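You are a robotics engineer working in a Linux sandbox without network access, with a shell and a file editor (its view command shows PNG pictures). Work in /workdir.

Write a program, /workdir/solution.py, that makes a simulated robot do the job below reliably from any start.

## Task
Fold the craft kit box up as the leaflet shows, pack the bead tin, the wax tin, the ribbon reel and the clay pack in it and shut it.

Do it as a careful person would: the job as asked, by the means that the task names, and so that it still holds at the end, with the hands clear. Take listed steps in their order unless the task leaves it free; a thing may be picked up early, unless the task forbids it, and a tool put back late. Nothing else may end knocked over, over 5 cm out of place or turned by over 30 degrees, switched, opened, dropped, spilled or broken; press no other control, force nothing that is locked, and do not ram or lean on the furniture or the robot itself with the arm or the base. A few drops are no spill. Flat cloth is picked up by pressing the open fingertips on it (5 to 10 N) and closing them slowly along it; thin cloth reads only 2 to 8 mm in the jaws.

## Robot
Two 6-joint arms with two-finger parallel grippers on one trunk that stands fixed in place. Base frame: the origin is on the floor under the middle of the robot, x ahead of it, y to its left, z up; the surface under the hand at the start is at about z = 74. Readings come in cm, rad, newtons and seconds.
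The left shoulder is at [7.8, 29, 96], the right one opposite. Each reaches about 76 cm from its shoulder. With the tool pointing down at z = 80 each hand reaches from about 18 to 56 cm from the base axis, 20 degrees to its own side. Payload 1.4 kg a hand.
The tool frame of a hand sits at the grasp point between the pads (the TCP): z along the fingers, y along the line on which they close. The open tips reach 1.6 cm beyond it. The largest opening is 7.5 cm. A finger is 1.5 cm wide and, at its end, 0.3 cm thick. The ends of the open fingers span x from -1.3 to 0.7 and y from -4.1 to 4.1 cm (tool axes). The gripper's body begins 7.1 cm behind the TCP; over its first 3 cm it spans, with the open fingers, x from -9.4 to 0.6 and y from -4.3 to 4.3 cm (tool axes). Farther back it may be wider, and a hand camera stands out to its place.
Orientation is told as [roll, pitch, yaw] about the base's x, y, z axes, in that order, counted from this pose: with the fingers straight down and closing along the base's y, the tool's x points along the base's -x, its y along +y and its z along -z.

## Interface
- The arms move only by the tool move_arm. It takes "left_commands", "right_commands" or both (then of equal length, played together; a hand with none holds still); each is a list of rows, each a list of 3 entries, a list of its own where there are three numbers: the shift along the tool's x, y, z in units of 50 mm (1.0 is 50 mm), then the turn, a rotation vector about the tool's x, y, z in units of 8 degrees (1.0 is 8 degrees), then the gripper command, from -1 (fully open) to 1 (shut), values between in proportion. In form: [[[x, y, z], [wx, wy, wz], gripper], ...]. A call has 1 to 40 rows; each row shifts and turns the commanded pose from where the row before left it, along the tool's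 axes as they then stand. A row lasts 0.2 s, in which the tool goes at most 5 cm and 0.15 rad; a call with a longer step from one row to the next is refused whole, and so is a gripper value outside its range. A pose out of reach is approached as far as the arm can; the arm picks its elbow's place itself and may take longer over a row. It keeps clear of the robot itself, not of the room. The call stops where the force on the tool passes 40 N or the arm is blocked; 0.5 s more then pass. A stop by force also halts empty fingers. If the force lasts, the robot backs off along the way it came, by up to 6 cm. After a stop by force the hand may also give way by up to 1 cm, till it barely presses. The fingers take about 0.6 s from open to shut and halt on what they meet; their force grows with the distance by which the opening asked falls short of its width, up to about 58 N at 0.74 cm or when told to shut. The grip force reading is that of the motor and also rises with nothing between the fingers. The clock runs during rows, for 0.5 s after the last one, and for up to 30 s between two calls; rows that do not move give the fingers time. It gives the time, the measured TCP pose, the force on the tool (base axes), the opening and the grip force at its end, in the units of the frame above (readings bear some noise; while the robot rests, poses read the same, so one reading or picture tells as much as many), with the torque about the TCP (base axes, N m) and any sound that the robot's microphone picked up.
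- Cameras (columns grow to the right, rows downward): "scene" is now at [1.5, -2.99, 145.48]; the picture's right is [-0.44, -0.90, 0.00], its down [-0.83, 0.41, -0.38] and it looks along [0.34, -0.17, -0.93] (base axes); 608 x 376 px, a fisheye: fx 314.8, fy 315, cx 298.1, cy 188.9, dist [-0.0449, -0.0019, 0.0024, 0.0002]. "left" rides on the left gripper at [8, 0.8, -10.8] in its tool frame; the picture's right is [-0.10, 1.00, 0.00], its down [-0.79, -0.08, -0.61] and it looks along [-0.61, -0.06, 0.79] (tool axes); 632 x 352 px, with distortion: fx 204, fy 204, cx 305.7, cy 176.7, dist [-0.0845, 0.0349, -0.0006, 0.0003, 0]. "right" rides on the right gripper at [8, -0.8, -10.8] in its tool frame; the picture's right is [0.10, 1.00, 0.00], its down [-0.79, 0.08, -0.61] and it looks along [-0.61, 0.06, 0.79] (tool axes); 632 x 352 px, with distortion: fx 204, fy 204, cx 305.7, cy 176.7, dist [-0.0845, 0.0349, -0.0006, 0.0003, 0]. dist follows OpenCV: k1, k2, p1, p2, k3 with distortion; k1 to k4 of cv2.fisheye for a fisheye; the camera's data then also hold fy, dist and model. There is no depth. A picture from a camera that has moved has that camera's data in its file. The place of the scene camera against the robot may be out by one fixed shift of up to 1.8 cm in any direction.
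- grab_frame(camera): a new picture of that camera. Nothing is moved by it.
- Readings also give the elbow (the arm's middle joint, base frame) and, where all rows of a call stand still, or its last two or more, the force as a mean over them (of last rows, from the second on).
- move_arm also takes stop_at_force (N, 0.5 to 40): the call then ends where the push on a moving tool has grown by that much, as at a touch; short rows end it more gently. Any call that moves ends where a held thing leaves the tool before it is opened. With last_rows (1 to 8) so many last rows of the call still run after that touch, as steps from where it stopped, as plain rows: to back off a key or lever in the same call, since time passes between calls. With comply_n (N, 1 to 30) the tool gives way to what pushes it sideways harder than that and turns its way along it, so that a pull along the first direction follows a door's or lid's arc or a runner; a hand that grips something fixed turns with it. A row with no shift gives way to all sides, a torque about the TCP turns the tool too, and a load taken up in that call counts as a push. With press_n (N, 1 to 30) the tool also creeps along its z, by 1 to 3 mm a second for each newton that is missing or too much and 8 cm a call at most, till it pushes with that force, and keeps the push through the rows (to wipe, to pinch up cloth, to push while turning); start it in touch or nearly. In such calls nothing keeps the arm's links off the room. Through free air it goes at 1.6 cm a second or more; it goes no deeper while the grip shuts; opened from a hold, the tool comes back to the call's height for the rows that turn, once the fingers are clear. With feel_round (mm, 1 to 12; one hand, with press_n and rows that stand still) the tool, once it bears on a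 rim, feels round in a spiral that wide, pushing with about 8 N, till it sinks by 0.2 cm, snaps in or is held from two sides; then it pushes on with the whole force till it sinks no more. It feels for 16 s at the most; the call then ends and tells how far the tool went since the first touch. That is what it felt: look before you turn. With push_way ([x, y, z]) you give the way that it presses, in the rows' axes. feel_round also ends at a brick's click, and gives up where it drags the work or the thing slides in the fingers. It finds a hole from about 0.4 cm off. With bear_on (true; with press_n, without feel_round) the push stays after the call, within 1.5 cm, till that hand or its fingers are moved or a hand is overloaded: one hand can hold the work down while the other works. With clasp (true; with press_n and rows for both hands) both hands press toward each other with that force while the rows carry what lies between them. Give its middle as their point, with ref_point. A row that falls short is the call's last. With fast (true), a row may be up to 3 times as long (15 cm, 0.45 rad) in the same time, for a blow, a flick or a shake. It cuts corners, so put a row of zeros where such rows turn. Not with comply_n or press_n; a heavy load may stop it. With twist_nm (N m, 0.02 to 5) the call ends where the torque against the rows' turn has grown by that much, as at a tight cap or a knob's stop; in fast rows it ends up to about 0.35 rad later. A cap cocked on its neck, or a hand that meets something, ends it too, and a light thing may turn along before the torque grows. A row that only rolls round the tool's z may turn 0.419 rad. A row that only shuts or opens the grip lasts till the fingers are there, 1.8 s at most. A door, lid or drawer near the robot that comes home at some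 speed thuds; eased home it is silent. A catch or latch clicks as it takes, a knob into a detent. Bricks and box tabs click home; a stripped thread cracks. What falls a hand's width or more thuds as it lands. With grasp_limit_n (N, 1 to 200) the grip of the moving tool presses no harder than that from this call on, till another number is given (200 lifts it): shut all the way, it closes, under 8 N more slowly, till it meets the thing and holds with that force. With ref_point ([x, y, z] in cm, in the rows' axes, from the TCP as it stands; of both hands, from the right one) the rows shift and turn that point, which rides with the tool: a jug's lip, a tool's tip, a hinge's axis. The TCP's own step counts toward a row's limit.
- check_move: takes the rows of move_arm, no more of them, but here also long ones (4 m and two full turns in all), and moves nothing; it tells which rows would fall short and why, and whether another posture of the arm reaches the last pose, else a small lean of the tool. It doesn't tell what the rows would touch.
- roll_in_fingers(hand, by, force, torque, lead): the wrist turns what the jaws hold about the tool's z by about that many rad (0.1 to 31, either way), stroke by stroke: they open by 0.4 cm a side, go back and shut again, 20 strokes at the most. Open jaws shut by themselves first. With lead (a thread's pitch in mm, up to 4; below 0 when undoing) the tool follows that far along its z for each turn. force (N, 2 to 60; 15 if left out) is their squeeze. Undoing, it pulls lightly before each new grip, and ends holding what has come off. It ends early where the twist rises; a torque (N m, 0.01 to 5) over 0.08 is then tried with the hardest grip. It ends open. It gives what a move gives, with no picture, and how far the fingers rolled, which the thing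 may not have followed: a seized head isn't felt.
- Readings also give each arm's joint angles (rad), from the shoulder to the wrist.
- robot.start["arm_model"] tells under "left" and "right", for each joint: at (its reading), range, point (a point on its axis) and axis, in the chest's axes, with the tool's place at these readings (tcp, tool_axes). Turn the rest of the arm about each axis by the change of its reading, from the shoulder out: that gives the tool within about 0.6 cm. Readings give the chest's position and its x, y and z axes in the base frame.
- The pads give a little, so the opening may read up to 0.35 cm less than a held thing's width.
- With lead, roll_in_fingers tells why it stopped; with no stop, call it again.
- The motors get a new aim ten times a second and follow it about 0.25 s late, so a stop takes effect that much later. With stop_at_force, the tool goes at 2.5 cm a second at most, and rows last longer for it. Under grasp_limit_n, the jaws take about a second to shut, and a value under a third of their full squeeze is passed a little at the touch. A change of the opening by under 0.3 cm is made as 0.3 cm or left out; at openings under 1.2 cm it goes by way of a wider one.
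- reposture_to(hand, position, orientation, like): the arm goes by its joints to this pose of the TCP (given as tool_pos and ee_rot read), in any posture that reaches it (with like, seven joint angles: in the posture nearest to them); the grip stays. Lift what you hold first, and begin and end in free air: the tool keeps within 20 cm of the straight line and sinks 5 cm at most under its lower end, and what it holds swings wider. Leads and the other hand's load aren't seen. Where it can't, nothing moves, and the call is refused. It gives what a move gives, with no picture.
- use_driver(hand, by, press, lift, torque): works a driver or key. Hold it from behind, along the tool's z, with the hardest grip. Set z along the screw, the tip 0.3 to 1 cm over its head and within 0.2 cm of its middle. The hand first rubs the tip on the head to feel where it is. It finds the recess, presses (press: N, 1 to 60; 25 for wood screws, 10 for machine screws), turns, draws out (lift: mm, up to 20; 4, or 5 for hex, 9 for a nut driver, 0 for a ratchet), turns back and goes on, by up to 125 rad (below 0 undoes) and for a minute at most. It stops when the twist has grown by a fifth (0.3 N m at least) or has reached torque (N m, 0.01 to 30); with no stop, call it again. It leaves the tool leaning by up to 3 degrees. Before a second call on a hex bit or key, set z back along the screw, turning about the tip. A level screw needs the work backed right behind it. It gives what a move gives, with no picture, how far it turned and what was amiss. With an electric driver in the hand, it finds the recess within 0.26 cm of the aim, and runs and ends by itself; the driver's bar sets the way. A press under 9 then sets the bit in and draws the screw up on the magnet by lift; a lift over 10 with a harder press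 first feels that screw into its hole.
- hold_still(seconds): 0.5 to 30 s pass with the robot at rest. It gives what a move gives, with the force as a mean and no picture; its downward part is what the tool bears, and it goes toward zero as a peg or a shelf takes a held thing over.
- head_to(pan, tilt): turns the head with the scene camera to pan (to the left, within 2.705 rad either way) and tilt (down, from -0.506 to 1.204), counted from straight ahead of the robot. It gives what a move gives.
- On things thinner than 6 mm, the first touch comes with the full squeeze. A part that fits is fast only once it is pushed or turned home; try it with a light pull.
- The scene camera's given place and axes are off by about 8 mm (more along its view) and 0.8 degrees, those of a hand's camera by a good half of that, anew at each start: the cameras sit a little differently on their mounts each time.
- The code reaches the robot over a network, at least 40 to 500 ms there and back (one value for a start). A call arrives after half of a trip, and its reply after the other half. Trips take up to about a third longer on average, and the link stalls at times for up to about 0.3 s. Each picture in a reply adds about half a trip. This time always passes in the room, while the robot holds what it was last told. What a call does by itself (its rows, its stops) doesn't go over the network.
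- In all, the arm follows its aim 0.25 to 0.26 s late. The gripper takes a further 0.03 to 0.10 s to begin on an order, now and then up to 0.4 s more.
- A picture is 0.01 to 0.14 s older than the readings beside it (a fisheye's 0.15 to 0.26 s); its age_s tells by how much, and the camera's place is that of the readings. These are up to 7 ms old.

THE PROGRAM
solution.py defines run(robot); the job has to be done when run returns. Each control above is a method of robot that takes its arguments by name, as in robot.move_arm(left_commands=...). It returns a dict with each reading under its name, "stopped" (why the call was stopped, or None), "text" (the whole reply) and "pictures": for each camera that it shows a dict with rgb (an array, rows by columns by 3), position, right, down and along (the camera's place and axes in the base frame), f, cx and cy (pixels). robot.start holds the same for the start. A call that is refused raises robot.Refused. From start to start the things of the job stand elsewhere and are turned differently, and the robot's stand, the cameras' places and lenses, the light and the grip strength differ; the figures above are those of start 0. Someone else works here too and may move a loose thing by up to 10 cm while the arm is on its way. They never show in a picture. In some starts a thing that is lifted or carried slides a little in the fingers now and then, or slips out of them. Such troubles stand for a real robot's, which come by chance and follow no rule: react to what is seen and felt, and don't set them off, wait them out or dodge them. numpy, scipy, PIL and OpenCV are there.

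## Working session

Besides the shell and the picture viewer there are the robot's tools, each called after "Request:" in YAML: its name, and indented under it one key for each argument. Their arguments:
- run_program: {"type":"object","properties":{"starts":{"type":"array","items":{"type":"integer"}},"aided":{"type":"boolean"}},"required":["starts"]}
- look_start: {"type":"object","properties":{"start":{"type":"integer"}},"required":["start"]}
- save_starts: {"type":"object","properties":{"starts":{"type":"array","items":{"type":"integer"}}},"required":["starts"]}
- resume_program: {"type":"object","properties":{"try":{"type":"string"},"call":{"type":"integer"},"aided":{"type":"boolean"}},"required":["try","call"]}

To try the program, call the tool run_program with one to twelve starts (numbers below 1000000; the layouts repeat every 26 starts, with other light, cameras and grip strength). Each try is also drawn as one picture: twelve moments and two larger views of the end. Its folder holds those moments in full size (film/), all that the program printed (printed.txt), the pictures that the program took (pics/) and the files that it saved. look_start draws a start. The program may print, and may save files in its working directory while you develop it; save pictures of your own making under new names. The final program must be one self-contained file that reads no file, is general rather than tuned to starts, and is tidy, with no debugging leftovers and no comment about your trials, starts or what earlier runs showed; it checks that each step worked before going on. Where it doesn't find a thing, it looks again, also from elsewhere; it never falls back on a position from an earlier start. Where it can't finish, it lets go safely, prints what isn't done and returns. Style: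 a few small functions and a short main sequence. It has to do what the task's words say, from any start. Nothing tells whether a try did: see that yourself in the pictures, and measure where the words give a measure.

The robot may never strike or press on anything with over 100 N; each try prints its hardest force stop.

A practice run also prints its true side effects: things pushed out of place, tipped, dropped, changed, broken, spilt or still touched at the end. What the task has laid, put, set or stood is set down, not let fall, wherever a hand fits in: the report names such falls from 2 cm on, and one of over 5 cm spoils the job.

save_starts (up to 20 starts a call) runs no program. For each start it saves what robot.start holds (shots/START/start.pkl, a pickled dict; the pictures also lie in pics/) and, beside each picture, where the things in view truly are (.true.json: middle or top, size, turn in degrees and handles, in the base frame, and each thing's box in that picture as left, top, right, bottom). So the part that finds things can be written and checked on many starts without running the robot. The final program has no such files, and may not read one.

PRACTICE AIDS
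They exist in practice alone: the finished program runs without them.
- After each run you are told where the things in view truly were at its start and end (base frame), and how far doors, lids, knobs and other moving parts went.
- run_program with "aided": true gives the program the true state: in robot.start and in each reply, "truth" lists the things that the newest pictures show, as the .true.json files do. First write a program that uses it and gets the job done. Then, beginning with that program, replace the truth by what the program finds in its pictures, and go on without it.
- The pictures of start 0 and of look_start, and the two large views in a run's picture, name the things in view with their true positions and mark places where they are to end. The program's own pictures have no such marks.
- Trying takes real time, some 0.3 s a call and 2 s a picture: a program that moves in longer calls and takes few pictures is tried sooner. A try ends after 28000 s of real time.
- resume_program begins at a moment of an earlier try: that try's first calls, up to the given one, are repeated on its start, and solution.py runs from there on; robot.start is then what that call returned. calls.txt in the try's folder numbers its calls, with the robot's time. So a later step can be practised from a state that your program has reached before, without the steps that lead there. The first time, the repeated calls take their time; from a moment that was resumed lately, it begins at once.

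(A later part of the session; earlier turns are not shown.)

```bash
cd /workdir/dev; cat p4_planning.py
```

```text
# ---------------------------------------------------------------- the room and the planner

# How far each point of the box's rim may lie beyond the table's edge.
OVERHANG = 2.5 + np.maximum(-7.65 - EDGES[0][::SPARSE, 0], 0)


def square(half, z):
    return np.array([(s * half, t * half, z) for s, t in ((1, 1), (1, -1), (-1, -1), (-1, 1))])


def put(place, points):
    return points @ turn(2, place[2]).T + vec(*place[:2], 0)


def within(place, points):
    return (points - vec(*place[:2], TABLE)) @ turn(2, place[2])


def find_tray(view, ranges=((25, 75), (-42, 20), (0, 89))):
    """The tray is a dark square with the bright table all round it."""
    ring = lambda half: np.array([a + (b - a) * t for a, b in zip(square(half, TABLE + 0.5), np.roll(square(half, TABLE + 0.5), 1, 0))
                                  for t in np.arange(0, 1, 0.2)])
    light = view.maps[..., 1]
    dark = np.clip(float(np.percentile(light, 70)) - 0.25 - light, -0.25, 0.25) * view.unhidden()
    place, contrast = locate([(view, dark)], ring(9.3), ring(11.7), ranges, (1.5, 1.5, 9))
    return place if contrast > 0.22 else None


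def find_leaflet(views, blank):
    """The leaflet leans back and bears rows of pink drawings."""
    face = lambda spots: np.array([(0.45 * up - 9.65, left, TABLE + 0.89 * up) for left, up in spots])
    drawings = [*product((-15.6, -5.2, 5.2, 15.6), (14.5, 23)), *product((-12, -9, 9, 12), (4, 7))]
    paper = [*product((-20.3, -10.4, 0, 10.4, 20.3), (14.5, 23)), *product((-19, -4, 0, 4, 19), (3, 8)), *product((-15.6, -5.2, 5.2, 15.6), (10.2, 19))]
    layers = [(view, np.maximum(view.pinkness(white=-1), -0.5) * view.unhidden(blank.rim())) for view in views]
    beside = lambda poses: (np.abs((blank.rim()[::2] - poses[:, None]) @ turn(2, poses[:, 2]))[..., :2] > (8, 19.5)).any(-1).all(-1)
    place, contrast = locate(layers, face(drawings), face(paper), [(5, 70), (40, 70), (-30, 70)], (2, 2, 5), beside)
    return place if contrast > 0.3 else None


def find_table(view, blank):
    """How far the bright table is seen to go from the blank towards the robot."""
    points = blank.origin + turn(2, np.arange(100, 281, 5))[:, None, :, 0] * np.arange(8, 40, 0.5)[:, None]
    light, seen = view.sample(points, view.maps[..., 1]), view.clear(points.reshape(-1, 3)).reshape(len(points), -1)
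    bright = (light > np.percentile(light[seen], 50) - 0.33) & seen
    return points[np.arange(len(points)), np.maximum(np.cumprod(bright, 1).sum(1) - 4, 0)]


class Room:
    """What the hands and the box have to keep clear of, and the part of the table that is sure to be there."""

    def __init__(self, tray, leaflet, table):
        self.tray, self.leaflet, self.heap = tray, leaflet, 2.2
        corners = put(tray, square(10.5, 0))
        known = np.vstack([corners, put(leaflet, square(1, 0) * (9.6, 21, 0)), table])
        hull = ConvexHull(np.vstack([known, known + turn(2, leaflet[2]) @ vec(20, 0, 0)])[:, :2])
        self.table, self.wall = hull.equations, min(corners[:, 1].min() - 3, -39)

    def clearance(self, points, tray=True):
        """How far points are from where they must not be."""
        x, y, z = np.moveaxis(points, -1, 0)
        mount = np.hypot(np.maximum(x - MOUNT[0], 0), np.maximum(np.abs(z - MOUNT[1] + 2) - 2, 0)) - 3
        a, b, c = np.moveaxis(within(self.leaflet, points), -1, 0)
        leaflet = np.max([0.89 * (-9.65 - a) + 0.45 * c, a - 11, np.abs(b) - 21, c - 26.5], 0) - 2.5
        a, b, c = np.moveaxis(np.abs(within(self.tray, points)), -1, 0)
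        supplies = np.max([a - 10.5, b - 10.5, c - self.heap], 0) - 1
        return np.min([mount, leaflet, y - self.wall] + [supplies] * tray, 0)

    def strain(self, rim):
        """How badly a box with this rim is placed: too near to something, or far over the table's edge."""
        beyond = (rim[..., :2] @ self.table[:, :2].T + self.table[:, 2]).max(-1)
        return np.maximum(-self.clearance(rim).min(-1), 0) + np.where(rim[..., 2] < TABLE + 1, beyond - OVERHANG, 0).max(-1, initial=0)


def carried(way, box, goal):
    return way._replace(at=goal.world(box.local(way.at)), R=goal.R @ box.R.T @ way.R, force=goal.R @ box.R.T @ way.force)


class Plan(namedtuple('Plan', 'cost arm ways notes balls')):
    """One hand's ways for a box at the origin."""

    def at(self, box):
        return [carried(way, Box(0, 0, 0), Box(box.x, box.y, box.yaw)) for way in self.ways]


class Moves:
    """The alternatives for one hand's part in a step: (cost, ways, notes) for a box at the origin.

    avoid tells how far points are from what the hand must not touch; abreast ways are played along with the other hand's."""

    def __init__(self, options, avoid=None, tray=True, sides=(1, -1), abreast=False):
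        costs, self.ways, self.notes = zip(*options)
        self.at, self.R, self.off, self.width, self.force = (np.array([[way[i] for way in ways] for ways in self.ways]) for i in range(5))
        balls = hand_balls(self.at - apply(self.R, self.off), self.R, self.width)
        low = (balls[..., 2] - HAND[:, 3] - TABLE)[..., HAND[:, 3] > 0.9].min((1, 2))
        self.costs, self.tray, self.sides, self.abreast = costs + 15 * np.maximum(1.5 - low, 0), tray, sides, abreast
        if avoid:
            self.costs += 30 * np.maximum(0.5 - (avoid(balls) - HAND[:, 3]).min((1, 2)), 0)

    def shun(self, plan):
        """Makes the alternatives dearer that turn the hand much as this one does."""
        self.costs += 12 * (np.sum(self.R[:, 1] * plan.ways[1].R, (1, 2)) > 2.2)

    def reach(self, arm, places, ways=slice(None)):
        """The joint angles and aims for each place of the box and each alternative, and the cost with the joints' ranges."""
        R, shift = turn(2, places[:, 2])[:, None, None], places[:, None, None] * (1, 1, 0)
        at, R, off, force = apply(R, self.at[:, ways]) + shift, R @ self.R[:, ways], self.off[:, ways], apply(R, self.force[:, ways])
        q, aim = loaded(arm.side, at, R, off, force) if self.force.any() else [inverse(arm.side, at - apply(R, off), R)] * 2
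        spare, stretched = np.minimum(slack(q), slack(aim)).min(2), np.maximum(0.85 - q[..., 2].min(2), 0)
        return q, aim, self.costs + 200 * np.maximum(0.2 - spare, 0) + 50 * stretched + 1000 * ((spare < 0.02) | (arm.side not in self.sides))

    def estimate(self, arm, places):
        """Roughly the least cost at each of many places, going only by how the shoulder sees the box."""
        x, y = (places[:, :2] - (6, 30 * arm.side)).T
        seen, index = np.unique(np.round([np.hypot(x, y) / 3, (places[:, 2] - np.degrees(np.arctan2(y, x))) / 15]), axis=1, return_inverse=True)
        ahead = np.stack([6 + 3 * seen[0], np.full_like(seen[0], 30 * arm.side), 15 * seen[1]], -1)
        return np.concatenate([self.reach(arm, part, slice(1, None, 2))[2].min(1) for part in np.array_split(ahead, 8) if len(part)])[index.ravel()]

    def plans(self, arm, boxes, room, count=6):
        """The best few for an arm in this room, if the box is at any of these places."""
        q, aim, costs = self.reach(arm, np.array([(box.x, box.y, box.yaw) for box in boxes]))
        likely = np.argsort(costs.max(0))[:10 * count]
        balls = arm_balls(arm.side, np.concatenate([aim, q])[:, likely], self.width[likely])
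        lead = np.linalg.norm(balls[:len(boxes), ..., FINGER_BALL, :] - balls[len(boxes):, ..., FINGER_BALL, :], axis=-1).max((0, 2))
        costs = costs.max(0)[likely] + 20 * np.maximum((RADII - room.clearance(balls, self.tray)).max((0, 2, 3)), 0) + 10 * np.maximum(lead - LEAD, 0)
        return [Plan(costs[i], arm, self.ways[likely[i]], self.notes[likely[i]], balls[[-1, len(boxes) - 1], i]) for i in np.argsort(costs)[:count]]

    def best(self, arms, boxes, room):
        return min((self.plans(arm, boxes, room)[0] for arm in arms), key=lambda plan: plan.cost)


def share_out(rig, room, box, parts, helper=None):
    """The cheapest plans for one hand's parts of a step, after that for the other hand's help if any, and their cost."""
    options = []
    for arm in rig.arms:
        ranked, other = [part.plans(arm, [box], room) for part in parts], rig.other(arm)
        idle = Plan(0, other, None, None, arm_balls(other.side, other.solve(other.home)[None, None], OPEN))
        for aid in helper.plans(other, [box], room) if helper else [idle]:
            beside = aid.balls if helper and helper.abreast else aid.balls[:, -1:]
            crowded = lambda plan: plan._replace(cost=plan.cost + 15 * max(2.5 - apart(plan.balls, beside), 0))
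            plans = [aid] * bool(helper) + [min(map(crowded, choice), key=lambda plan: plan.cost) for choice in ranked]
            options.append((sum(plan.cost for plan in plans), plans))
    return min(options, key=lambda option: option[0])


def blend(a, b, t):
    return a.moved(a.x + (b.x - a.x) * t, a.y + (b.y - a.y) * t, a.yaw + (b.yaw - a.yaw) * t)


def upright(box):
    return [s for s, side in SIDES.items() if box.angles[side] > 60]


def places(room, box, shapes=()):
    """Places to which the box could be slid, and what that costs; shapes are what it is to be folded into there."""
    turns = np.arange(-100, 101, 10) if upright(box) else np.zeros(1)
    grid = np.array(list(product(np.arange(19, 59, 3.0), np.arange(-9, 34, 3.0), box.yaw + turns)))
    now = vec(box.x, box.y, box.yaw)
    costs = np.linalg.norm((grid - now) * (0.25, 0.25, 0.08), axis=1)
    costs += 6 + 99 * (costs < 0.6)
    for t, shape in [(1, box), (0.3, box), (0.6, box)] + [(1, shape) for shape in shapes]:
        there = now + (grid - now) * t
        strain = room.strain(shape.moved().rim() @ turn(2, -there[:, 2]) + there[:, None] * (1, 1, 0))
        costs += 20 * np.maximum(strain - (t < 1) * room.strain(box.rim()), 0)
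        grid, costs = grid[costs < 60], costs[costs < 60]
    return grid, costs


def pose(pitch=0, roll=0, yaw=0, heading=0):
    """The turn of a tool that points down, is spun by yaw, then rolled and pitched forward along a heading."""
    return turn(2, heading) @ turn(1, -pitch) @ turn(0, roll) @ turn(2, yaw)


def lifted(way, z):
    return way._replace(at=vec(*way.at[:2], max(way.at[2], TABLE + z)), force=np.zeros(3))


def wall_grip(box, s, u, pitch, flip, roll, push, then):
    """Ways from above a side wall to a pinch on it, on to where the box may then be taken, and to pushing it down."""
    R, leaning = turn(0, -s * roll) @ pose(pitch, yaw=flip), box.folded(**{SIDES[s]: 90 - roll})
    top, at = box.on(SIDES[s], u, s * 13.45), leaning.on(SIDES[s], u, s * 10.95)
    return [box.way(top + 3.5 * R[:, 2], R, 4), box.way(top - R[:, 2], R, 4), box.way(at, R, 3),
            *(there.way(at, R, 0) for there in (box, *then)), box.way(at, R, 0, (0, 0, -push))]


def wall_grips(box, sides, spots=(-2, 2), rolls=(5,), push=0, then=(), shapes=()):
    """The hand keeps clear of the rest of the box, also of these shapes that it is folded into meanwhile."""
    options = [(abs(pitch) / 10 + abs(roll - 5) / 5, wall_grip(box, s, u, pitch, flip, roll, push, then), (s, 87 - roll))
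               for s, u, flip, pitch, roll in product(sides, spots, (0, 180), range(-45, 46, 15), rolls)]
    panels = [panel for panel in PANELS if 'side' not in panel and ('ear' not in panel or box.angles[panel] > 30)]
    return Moves(options, lambda balls: np.hstack([box.distance(balls[:, :4], panels)] + [shape.distance(balls[:, -1:], panels) - 0.8 for shape in shapes]))


def handles(box):
    """Ways to get hold of the box in order to slide it: pinching a side that stands, or else pressing on the flat blank."""
    if upright(box):
        return wall_grips(box, upright(box))
    return Moves([(pitch / 10, [box.way(vec(u, 0, z), pose(pitch, heading=heading), 6, (0, 0, -push)) for z, push in ((8, 0), (1.2, 0), (0.3, 9))], None)
                  for u, heading, pitch in product((-2.5, 2.5, 18), range(-180, 180, 20), (0, 15, 30))])


class Job:
    """The robot with what it knows of the box and the room."""

    def __init__(self, robot):
        self.rig = Rig(robot)
        self.sight, self.room, self.overfolds = Sight(self.rig), None, Counter()

    @property
    def box(self):
        return self.sight.box

    def survey(self):
        """Finds the blank, the tray and the leaflet."""
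        self.rig.call('head_to', pan=0.8, tilt=1.0)
        views = [self.sight.view('left'), self.sight.view('scene')]
        for pan, out in ((0.15, 28), (0.3, 22), (0.0, 31)):
            for arm in self.rig.arms:
                arm.anchor()
                arm.go(lifted(arm.way, 20), arm.home._replace(at=vec(29, out * arm.side, TABLE + 24)), step=3)
            self.rig.call('head_to', pan=pan, tilt=1.1)
            scene = self.sight.view('scene')
            views.append(self.sight.view('left'))
            if self.sight.search(scene, views[-1]) and (tray := find_tray(scene)) is not None:
                views = [view.correct(self.sight.errors[CAMERAS[view.camera]]) for view in views + [scene]]
                if (leaflet := find_leaflet(views, self.box)) is not None:
                    self.room = Room(tray, leaflet, find_table(scene, self.box))
                    return
        raise Failed('the blank, the tray or the leaflet was not found')

    def look(self, *arms, scene=True):
        """Brings the belief up to date; where no camera finds the box as expected, looks for it all over the table."""
        hands = [self.sight.view(arm.name) for arm in arms or self.busy()]
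        whole = [self.sight.view('scene')] if scene else []
        if not self.sight.update(hands + whole) and not self.sight.search(*whole or [self.sight.view('scene')], *hands):
            raise Halted('the box is not seen')

    def busy(self):
        return [arm for arm in self.rig.arms if np.linalg.norm(arm.way.at - arm.home.at) > 2]

    def withdraw(self):
        """Lets go and takes the hands up and away; if they are in each other's way, to the side first."""
        for aside in (0, 3, 5, 8):
            for arm in self.busy():
                arm.anchor()
            for arm in self.busy():
                with suppress(Halted):
                    arm.grip(max(arm.width(), 4))
                    arm.go(lifted(arm.way._replace(at=arm.way.at + vec(0, aside * arm.side, 0)), 12), step=2)
            for arm in self.busy():
                with suppress(Halted):
                    self.park(arm)

    def complete(self, what, done, work, tries):
        """Works and looks till the box is as it should be."""
        for _ in range(tries):
            try:
                if self.sight.guesses != ({},):
                    self.look()
                if done():
                    return
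                work()
                self.look()
            except Halted:
                self.withdraw()
                self.sight.expect(guesses=(*self.sight.guesses, {}), place=1.5)
        if not done():
            raise Failed(what)

    def travel(self, arm, goal, step=4.5, berth=1.2):
        """Takes a hand to a way by its joints, as low over the box and the room as is safe."""
        other = self.rig.other(arm)
        fixed = other.balls()[:, None]

        def route(z, back):
            stops = [arm.here(goal), lifted(arm.here(goal), z), lifted(goal, z), goal]
            if back:
                stops.insert(2, goal._replace(at=vec(30, 20 * arm.side, TABLE + z), R=pose(10, heading=-20 * arm.side) @ DOWN))
            q = np.clip([arm.solve(way) for way in stops], LOW + 0.02, HIGH - 0.02)
            return np.vstack([np.linspace(a, b, int(np.abs(b - a).max() / 0.1) + 2)[1:] for a, b in zip(q, q[1:])])

        def risk(q):
            balls = arm_balls(arm.side, q, max(goal.width, arm.way.width)) + arm.shift
            near = np.maximum(RADII - np.minimum(self.room.clearance(balls), self.box.distance(balls) - berth), 0).max(1)
            return near.sum() + max(2.5 - apart(balls, fixed), 0) * 10 + 0.03 * len(q)

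        q = min((route(z, back) for z in (0, 9, 13, 18, 24) for back in (False, True)[:1 + (z > 9)]), key=risk)
        p, R = forward(arm.side, q)[:2]
        arm.go(*(goal._replace(at=p[i] + arm.shift + R[i] @ goal.off, R=R[i]) for i in range(len(q))), step=step)

    def park(self, arm):
        if arm in self.busy():
            self.travel(arm, arm.home._replace(width=arm.way.width))

    def approach(self, plan, alone=True, berth=1.2):
        """Brings a hand to its plan's first way and looks at the box from there; gives the ways for where the box is."""
        if alone:
            self.park(self.rig.other(plan.arm))
        for _ in range(3):
            before = self.box
            self.travel(plan.arm, plan.at(before)[0], berth=berth)
            self.sight.expect(place=0.15)
            self.look(plan.arm, scene=False)
            if np.abs(self.box.rim() - before.rim()).max() < 2.5:
                break
        return plan.at(self.box)

    def take(self, plan):
        """Gets hold of the box; a side that is pinched comes to stand as the jaws do."""
        *ways, last = self.approach(plan)
        plan.arm.go(*ways[:4], step=1.5, still=2 * (last.width == 0), grasp_limit_n=200)
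        if last.width == 0:
            s, angle = plan.notes
            if self.box.angles['front'] < 80:
                self.sight.expect(self.box.folded(**{SIDES[s]: angle}), **{SIDES[s]: 5})
            if plan.arm.width() > 1.5:
                raise Halted('the pinch has missed')
        if last.force.any():
            plan.arm.go(last)

    def let_go(self, arm):
        free = arm.way._replace(force=np.zeros(3))
        opened = free._replace(width=max(free.width, 3))
        arm.go(free, opened, opened, opened, opened._replace(at=free.at - 6 * free.R[:, 2]), step=1.5)

    def slide(self, plan, goal):
        self.take(plan)
        start, held = self.box, plan.arm.way
        drag = 0.5 * np.linalg.norm(held.force) * unit(goal.origin - start.origin)
        self.sight.expect(goal, place=1.5)
        plan.arm.go(*(carried(held, start, blend(start, goal, t))._replace(force=held.force + drag) for t in np.linspace(0, 1, 7)), step=1.3)
        self.let_go(plan.arm)
        self.look()

    def better_place(self, least, parts, helper, shapes):
        """A grip and a place to slide the box to, such that the slide and the step together cost less than this."""
        box, grips, move = self.box, handles(self.box.moved()), None
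        grid, costs = places(self.room, box, shapes)
        hopes = costs + np.min([sum(part.estimate(arm, grid) for part in parts) + (helper.estimate(self.rig.other(arm), grid) if helper else 0)
                                for arm in self.rig.arms], 0) if len(grid) else costs
        for _ in range(50):
            if not len(grid) or hopes.min() > least - 2:
                break
            i = hopes.argmin()
            goal = box.moved(*grid[i])
            cost = costs[i] + share_out(self.rig, self.room, goal, parts, helper)[0]
            if cost < least:
                grip = grips.best(self.rig.arms, [box, blend(box, goal, 0.5), goal], self.room)
                cost += grip.cost / 2
                if cost < least:
                    least, move = cost, (grip, goal)
            hopes += 0.5 * np.clip(cost - hopes[i], 0, 40) * np.exp(-np.sum(((grid - grid[i]) / (5, 5, 15)) ** 2, 1))
            hopes[i] = np.inf
        return move

    def arrange(self, *parts, helper=None, shapes=(), content=8):
        """Slides the box to where these parts of a step are done best, if that is worth while; gives their plans."""
        floor = sum(part.costs.min() for part in parts + (helper,) * bool(helper))
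        for attempt in range(4):
            box = self.box
            cost, plans = share_out(self.rig, self.room, box, parts, helper)
            cost += 20 * max([self.room.strain(shape.moved(box.x, box.y, box.yaw).rim()) for shape in shapes], default=0)
            if attempt == 3 or cost < floor + content + 8 * attempt or not (move := self.better_place(cost - 8 * attempt, parts, helper, shapes)):
                break
            self.slide(*move)
        if cost > 120:
            raise Failed('no place was found where the hands can reach the box')
        return plans
```

```bash
cd /workdir/dev; cat p5_1flaps.py p5_2ears.py p5_3front.py p5_4back.py
```

```text
# ---------------------------------------------------------------- flaps: the sides, the lid's wings and its tuck

# The middle of each flap's crease, the heading from there to its free edge, and its length.
FLAPS = {'left side': ((0, 8.65), 90, 4.8), 'right side': ((0, -8.65), -90, 4.8),
         'left wing': ((21.3, 8.2), 90, 3.9), 'right wing': ((21.3, -8.2), -90, 3.9), 'tuck': ((26.75, 0), 0, 4.05)}
PRESS = 24


class Pincer:
    """Open jaws across a crease: the inner finger pins the card, the outer one works the flap."""

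    def __init__(self, box, flap, shift, flip, slant):
        (u, v), heading, self.length = FLAPS[flap]
        self.box, self.flap, self.flip, self.slant, self.axes = box.folded(tilt=0), flap, flip, slant, turn(2, heading)
        self.crease = vec(u, v, 0) + shift * self.axes[:, 1]

    def way(self, behind, z, tilt, width, press=0.0, pull=0.0):
        """The inner finger is so far behind the crease, and the hand is tilted so that the outer finger rises."""
        R = self.axes @ turn(1, -tilt) @ turn(2, 90 * self.flip) @ turn(1, -self.slant)
        return self.box.way(self.crease + self.axes @ vec(-behind, 0, z), R, width, self.axes @ vec(-pull, 0, -press), finger(width, self.flip))

    def descent(self, behind, tilt, slope=None):
        """Ways down onto the card; a lid that stands up at this slope is taken down round its crease."""
        slope = 0 if 'side' in self.flap else self.box.angles['back'] if slope is None else slope
        ways = [(self.way(behind, z, tilt, OPEN), share * slope) for z, share in ((7 - slope / 12, 1), (1.3, 1), (1.3, 0.5), (1.3, 0))]
        return [way._replace(at=self.box.folded(tilt=-angle).world(self.box.local(way.at))) for way, angle in ways]

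    def behind(self, arm):
        return (self.crease - self.box.local(arm.point(finger(arm.width(), self.flip)))) @ self.axes[:, 0]

    def narrowest(self, behind, tilt):
        """The tuck holds the lid shut by its spring, so it must not be folded much beyond a right angle."""
        return (self.flap == 'tuck') * ((behind - 0.7) * np.cos(np.radians(tilt)) + 4 * np.sin(np.radians(tilt)))


def pincers(box, flap):
    options = []
    for notes in product((0, -2, 2, -4, 4)[:3 if 'wing' in flap else 5], (1, -1), range(-20, 41, 10)):
        pincer, near = Pincer(box, flap, *notes), 6.5 - FLAPS[flap][2]
        ways = [pincer.descent(near, -2)[0], pincer.way(near, 0.3, -2, OPEN, PRESS), pincer.way(near, 0.3, 40, 6, PRESS, 3),
                pincer.way(4.8, 0.3, 38, 2, PRESS)]
        options.append((abs(notes[0]) + abs(notes[2] - 5) * 0.3, ways, notes))
    standing = [panel for panel in WALLS if 'side' not in flap and panel not in (flap, 'lid', 'back') and box.angles[panel] > 30]
    return Moves(options, standing and (lambda balls: box.folded(back=0, tilt=max(box.tilt, box.angles['back'])).distance(balls[:, 1:], standing)))


def catch(arm, pincer, angle, squeeze=16, top=40, gap=1.0, pull=4):
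    """Squeezes the edge of a low flap towards its crease and tilts the hand, so that the flap comes up with it."""
    way, length, a = pincer.way, pincer.length, np.radians(angle)
    behind = min(OPEN - gap - length * np.cos(a), length + 0.3)
    arm.go(*pincer.descent(behind, -2.3), way(behind, 0.3, -2.3, OPEN, PRESS), step=1.3, grasp_limit_n=200)
    arm.go(arm.way._replace(width=OPEN - gap - 1.6), step=9, still=3, grasp_limit_n=squeeze)
    behind, reach, ways = pincer.behind(arm), np.clip(arm.width() - length * np.cos(a), 0.5, 5), []
    for tilt in np.linspace(0, top, 5)[1:]:
        t, least = np.radians(tilt), pincer.narrowest(behind, tilt)
        width = max(reach * np.cos(t) + np.sqrt(max(length ** 2 - (length * np.sin(a) + reach * np.sin(t)) ** 2, 0)), least)
        ways.append(way(behind, 0.3, tilt, width, PRESS, pull)._replace(width=max(width - 1.2, least)))
    arm.go(*ways, step=0.5)
    least = pincer.narrowest(behind, 35)
    arm.go(way(behind, 0.3, 35, max(least, 1.8), PRESS, pull)._replace(width=least), step=0.6, still=3)
    release(arm, pincer, behind, PRESS / 2)


def overfold(arm, pincer):
    """Folds a standing flap far over, since it springs back by two fifths; a wing is laid right down."""
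    way, behind, flat = pincer.way, 4.9, 'wing' in pincer.flap
    press = 20 if flat else PRESS
    arm.go(*pincer.descent(behind, 15), way(behind, 0.3, 16, OPEN, press), step=1.3, grasp_limit_n=200 if flat else 18)
    if flat:
        level = way(behind, 0.3, 0, 2.5, press)
        arm.go(way(behind, 0.3, 28, 5.5, press), way(behind, 0.3, 28, 3.6, press), way(behind, 0.3, 20, 2.6, press),
               level._replace(at=level.at + level.R @ (TIP - level.off), off=TIP), way(behind, 0.3, 25, 2.6, 0.7 * press), step=0.5)
    else:
        arm.go(way(behind, 0.3, 35, 5, press), way(behind, 0.3, 35, 2.5, press)._replace(width=0), step=0.6, still=3)
    release(arm, pincer, behind, 0.7 * press)


def release(arm, pincer, behind, press):
    """Lets a flap spring back slowly; let go at once, it would swing past its rest."""
    way, width = pincer.way, max(arm.width(), 2.6)
    arm.go(way(behind, 0.3, 28, width, press), step=1.5, grasp_limit_n=200)
    arm.go(*(way(behind, 0.3, tilt, max(wider, width), press) for tilt, wider in ((28, 4.6), (22, 6), (20, OPEN))), step=0.3)
    arm.go(way(behind, 1, 20, OPEN), *pincer.descent(behind, 10, 30)[2::-1], step=2)


def rests(box):
    """Once its back is creased, the box rests either on its base or on its lid."""
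    slope = box.tilt + box.angles['back']
    return [{}] if slope < 15 else [dict(tilt=0, back=slope), dict(tilt=slope, back=0)]


def raise_flap(job, flap, least):
    """Folds a flap up till it stays at this angle."""
    def work():
        plan, = job.arrange(pincers(job.box.moved(), flap))
        job.approach(plan)
        pincer, angle = Pincer(job.box, flap, *plan.notes), job.box.angles[flap]
        guesses = [{**rest, flap: a} for rest in rests(job.box) for a in range(0, 100, 15)]
        job.sight.expect(guesses=guesses, place=0.5, tilt=3 * ('side' not in flap), back=3 * ('side' not in flap), **{flap: 9})
        if angle < 50:
            catch(plan.arm, pincer, max(angle, 0))
        else:
            overfold(plan.arm, pincer)
            job.overfolds[flap] += 1

    job.complete(f'the {flap} is not up', lambda: job.box.angles[flap] >= least - 4 * job.overfolds[flap], work, 12)


def raise_flaps(job, flaps, least):
    for flap in sorted(flaps, key=lambda flap: share_out(job.rig, job.room, job.box, [pincers(job.box.moved(), flap)])[0]):
        raise_flap(job, flap, least)


# ---------------------------------------------------------------- the ears

# Each ear with its side (1 left) and its end of the box (1 back).
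EARS = {'left front ear': (1, -1), 'left back ear': (1, 1), 'right back ear': (-1, 1), 'right front ear': (-1, -1)}


def leant(towards, degrees):
    return Rotation.from_rotvec(np.cross(Z, towards) * np.radians(degrees)).as_matrix()


@lru_cache
def ear_sweeps(s, e):
    """The shut fingers push an ear round by its foot; pushed higher up, it would tip its wall in and jam."""
    angles = np.radians([0, 25, 50, 75, 100, 125])
    outward = np.array([(e * np.sin(a), s * np.cos(a), 0) for a in angles])
    path = [vec(e * (7.32 + 4 * np.cos(a)), s * (8.9 - 3.2 * np.sin(a)), 1.7 + 0.8 * np.sin(min(a, 1.57))) for a in angles] + 0.6 * outward
    start, blade = path[0] + 2.8 * outward[0], np.array(list(product((-0.8, 3.6), (-1.25, 1.25), [3.6])))
    spots = [(start + 6 * Z, 0, 0), (start, 0, 0), *zip(path, range(6), (0, 3, 4, 4, 4, 3)), (path[3], 3, 0), (path[2], 2, 0), (path[2] + 6 * Z, 2, 0)]
    options = []
    for leans in ((0, 0), (15, 0), (30, 0), (15, 15), (30, 15), (30, 30)):
        leaning = np.array([leant(n, lean) for n, lean in zip(outward, np.interp(angles, (0.9, 1.8), leans))])
        for spin, (pitch, heading) in product(range(0, 360, 30), [(0, 0), *product((15, 30), range(0, 360, 60))]):
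            R = leaning @ pose(pitch, yaw=spin - heading, heading=heading)
            ahead = np.maximum(-np.einsum('aij,bj,ai->ab', R, blade, outward).min(1), 0)
            if (cost := ahead @ (18, 18, 12, 3, 1, 8) + 0.1 * (sum(leans) + pitch)) < 30:
                options.append((cost, [Box(0, 0, 0).way(at, R[i], 0, -push * outward[i]) for at, i, push in spots], (spin, pitch, heading, leans)))
    return Moves(options)


@lru_cache
def ear_presses(s, e):
    """The open jaws slide along the side wall and shut the ear against it, so that it springs back to a right angle."""
    outline = np.array([(x, 0, h) for h in np.arange(0, 5, 0.25) for x in (-1, 1 + h)])
    steps = [(-4, 3.6, 6.4, 8), (-4, 3.6, 6.4, 1.7), (0, 3.6, 6.4, 1.6), (2.4, 3.3, 5.6, 1.5), (3.6, 2.4, 3.4, 1.5), (4.5, 1.5, 1.9, 1.5),
             (5, 1.35, 1.5, 1.5), (3, 3, 4.6, 1.5), (-1, 3.6, 6, 1.5), (-2, 3.6, 6, 8)]
    options = []
    for flip, pitch in product((0, 180), range(-40, 41, 10)):
        edge = outline @ pose(pitch, yaw=flip).T
        lead = (-e * edge[edge[:, 2] < 3.1, 0]).max()
        options.append((4 * lead, [Box(0, 0, 0).way(vec(e * (7.32 - along + lead), s * (8.8 - inside + width / 2), z), pose(pitch, yaw=flip), width)
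                                   for along, inside, width, z in steps], (flip, pitch)))
    return Moves(options)


def push_ear(job, ear, plan, guesses):
    ways = job.approach(plan, alone=False)
    job.sight.expect(guesses=[{ear: a} for a in guesses], place=0.4, **{ear: 9, SIDES[EARS[ear][0]]: 3})
    plan.arm.go(*ways[:7], still=2 * (ways[0].width > 0), grasp_limit_n=200)
    plan.arm.go(*ways[7:])
    job.look(plan.arm)


def ear_parts(box, ear):
    s, e = EARS[ear]
    return [ear_sweeps(s, e)] * bool(box.angles[ear] <= 45) + [ear_presses(s, e)], wall_grips(box.moved(), [-s], (-3, 0, 3), (5, 20), push=12)


def fold_ear(job, ear):
    def work():
        parts, grips = ear_parts(job.box, ear)
        hold, *plans = job.arrange(*parts, helper=grips)
        job.take(hold)
        if job.box.angles[ear] <= 45:
            push_ear(job, ear, plans[0], range(-10, 90, 15))
        if job.box.angles[ear] > 45:
            push_ear(job, ear, plans[-1], range(40, 110, 15))
            job.overfolds[ear] += 1
        else:
            parts[0].shun(plans[0])
        job.let_go(hold.arm)
        job.sight.expect(place=0.4, **{SIDES[hold.notes[0]]: 3})

    job.complete(f'the {ear} is not folded in', lambda: job.box.angles[ear] >= 84 - 4 * job.overfolds[ear], work, 6)


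def fold_ears(job):
    ears = [ear for ear in EARS if job.box.angles[ear] < 84 - 4 * job.overfolds[ear] or not job.overfolds[ear]]
    while ears:
        ears.sort(key=lambda ear: -share_out(job.rig, job.room, job.box, *ear_parts(job.box, ear))[0])
        fold_ear(job, ears.pop())


# ---------------------------------------------------------------- the front: wall, top and inner wall

TILT = 18
CHAIN = 'front', 'top', 'inner'
# The box's tilt, the three creases, where the finger bears on the inner wall, the share of the hand's lean, its opening, its push and lift.
ROLL = [(18, -3, 5, 4, 17.7, 1, 0, 1.5, 1), (18, 12, 5, 4, 17.7, 1, 0, 1.5, 1.2), (18, 28, 5, 4, 17.7, 1, 0, 1.5, 1),
        (14, 44, 5, 4, 17.7, 1, 0, 1.5, 0.5), (9, 58, 5, 4, 17.7, 1, 0, 1.5, 0), (0, 75, 8, 5, 16.2, 1, 0, 2, 0),
        (0, 91, 10, 8, 16.4, 1, 0, 3, 0), (0, 91, 30, 8, 16.4, 1, 0, 4, 0), (0, 91, 50, 8, 16.4, 1, 3, 4, 0),
        (0, 91, 70, 8, 16.4, 1, 4.8, 4, 0), (0, 91, 88, 8, 16.4, 0.8, 4.8, 4, 0), (0, 91, 92, 28, 16.4, 0.5, 4.2, 5, 0),
        (0, 91, 92, 50, 16.3, 0.3, 3.4, 5, 0)]


class Roller:
    """Jaws across the front: one finger lifts the three panels by their edge and rolls them over the ears."""

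    def __init__(self, box, flip, v, slant, lean):
        self.box, self.flip, self.v, self.slant, self.lean = box, flip, v, slant, lean
        self.now = np.array([box.angles[panel] for panel in CHAIN])

    def hand(self, lean):
        return turn(1, -lean) @ turn(0, self.slant) @ turn(2, 90 * self.flip)

    def bearing(self, tilt, front, top, inner, r, share, width, push, lift):
        angles = np.maximum((front, top, inner), self.now - 4)
        shape = self.box.folded(tilt, **dict(zip(CHAIN, angles)))
        off = vec(-0.6, -0.8 * self.flip, -0.5) if r > 17 else finger(width, -self.flip)
        return shape.way(shape.on('inner', -r, self.v, -CARD / 2), self.hand(share * self.lean + tilt), width,
                         shape.frame('inner')[0] @ vec(lift, 0, push), off)

    def raising(self):
        """The box's tilts and the hand's ways while the front comes up."""
        front, top, _ = self.now
        if top > 35:
            shapes = [self.box.folded(front=front + (91 - front) * t) for t in (-0.3, -0.3, 0.3, 0.7, 1)]
            ways = [shape.way(shape.on('front', -11.3, self.v, -CARD / 2), self.hand(lean), OPEN, (push, 0, 0), finger(OPEN, self.flip))
                    for shape, lean, push in zip(shapes, (48, 48, 42, 36, 30), (0, 0, 2, 3, 3))]
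            return [0] * 3, [lifted(ways[0], 9)] + ways[1:]
        rows = ROLL[:6] if front < 25 else [(0, a, 0, 0, *ROLL[4][4:]) for a in np.linspace(front, max(front, 62), 3)] + ROLL[5:6]
        ways = [self.bearing(*row) for row in rows]
        start = ways[0]._replace(at=ways[0].at + self.box.R @ vec(-2.8, 0, -0.3), force=np.zeros(3))
        return [row[0] for row in rows], [start._replace(at=start.at + 6 * Z), start] + ways

    def rolling(self):
        return [self.bearing(*row) for row in ROLL[10 if self.now[1] > 35 else 6:]]

    def astride(self, lean, width, z=1.8, push=0):
        return self.box.way(vec(-7.8 + width / 2, self.v, z), self.hand(lean), width, (0, 0, -push))


def rollers(box):
    options = []
    for flip, v, slant, lean in product((1, -1), (0, -3, 3), range(-30, 41, 10), (30, 20)):
        roller = Roller(box, flip, v, slant, lean)
        ways = roller.raising()[1] + roller.rolling() + [roller.astride(-4, 1)]
        options.append((abs(v) + (30 - lean) / 2 + abs(slant - 15 * flip) / 5, ways, (flip, v, slant, lean)))
    return Moves(options)


def roll_over(rig, holder, worker, roller):
    """One hand tips the box's front up, so that the other gets under the edge, and then holds the box down."""
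    grip, (tilts, ways), extra = holder.way._replace(force=np.zeros(3)), roller.raising(), np.zeros(3)
    held = [carried(grip, roller.box, roller.box.folded(tilt)) for tilt in tilts]
    holder.go(grip, held[0])
    worker.go(*ways[:2])
    rig.play({holder: held, worker: ways[2:]}, step=0.7)
    holder.go(grip._replace(force=-18 * Z))
    for way in roller.rolling():
        worker.go(way._replace(force=way.force + 0.7 * extra))
        worker.insist()
        extra = worker.way.force - way.force


def lock(arm, roller):
    """Squeezes the double wall and rocks it, till the tabs ride over the floor and click into their slots."""
    arm.go(roller.astride(6, 3.4, 1.2), roller.astride(6, 2.2, 1.2))
    for lean in (12, 15, 18):
        arm.go(roller.astride(6, 1.8)._replace(width=0), still=2, grasp_limit_n=200)
        arm.go(roller.astride(lean, 1.5)._replace(width=0), step=0.5)
        arm.go(roller.astride(-4, 1.1, push=4)._replace(width=0), step=0.5)
        if arm.width() < 1.05:
            break


def right_side_wall(job, s, arm):
    """Pinches a side upright, where the crease's friction then keeps it, so that its ears stand level."""
    plan = wall_grips(job.box.moved(), [s], (-3, 0, 3), (-4,)).best([arm], [job.box], job.room)
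    if plan.cost < 100:
        job.take(plan)
        job.let_go(arm)


def fold_front(job):
    def work():
        if job.box.angles['front'] < 25:
            fold_ears(job)
        shape = job.box.moved()
        passed = [shape.folded(front=91, top=top, inner=8) for top in (10, 30, 50, 70)]
        hold, roll = job.arrange(rollers(shape), helper=wall_grips(shape, SIDES, (2, 3.5, 5), (0,), 18, [shape.folded(TILT)], passed))
        right_side_wall(job, -hold.notes[0], roll.arm)
        job.take(hold)
        job.approach(roll, alone=False)
        roller = Roller(job.box, *roll.notes)
        guesses = [dict(zip(CHAIN, angles)) for angles in ((0, 0, 0), (25, 5, 5), (50, 20, 5), (52, 57, 36), (90, 80, 100))]
        job.sight.expect(guesses=guesses, place=1, front=8, top=10, inner=10)
        roll_over(job.rig, hold.arm, roll.arm, roller)
        lock(roll.arm, roller)
        job.let_go(roll.arm)
        job.let_go(hold.arm)

    job.complete('the front wall is not locked', lambda: job.box.angles['front'] > 80, work, 5)


# ---------------------------------------------------------------- the back

def tip(job, tilts, outcomes):
    """Pinches a side and tips the box about the crease of its back wall, while the lid stays on the table."""
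    shape = job.box.moved()
    plan, = job.arrange(wall_grips(shape, SIDES, (-3, 0, 3), (0,), then=[shape.folded(tilt, back=0) for tilt in tilts]))
    job.take(plan)
    box, grip = job.box, plan.arm.way
    job.sight.expect(guesses=outcomes, place=1.2, tilt=6, back=6)
    plan.arm.go(*(carried(grip, box, box.folded(tilt))._replace(force=-3 * Z) for tilt in tilts))
    job.let_go(plan.arm)


def crease_back(job):
    outcomes = [dict(tilt=0, back=0), dict(tilt=0, back=32), dict(tilt=34, back=0)]
    job.complete('the back wall is not creased', lambda: job.box.tilt + job.box.angles['back'] > 20,
                 lambda: tip(job, (10, 20, 30, 45, 60, 75, 88, 64, 40), outcomes), 4)


def set_down(job):
    job.complete('the box is not on its base', lambda: job.box.tilt < 8, lambda: tip(job, (20, 10, 0), rests(job.box)[::-1]), 4)
```

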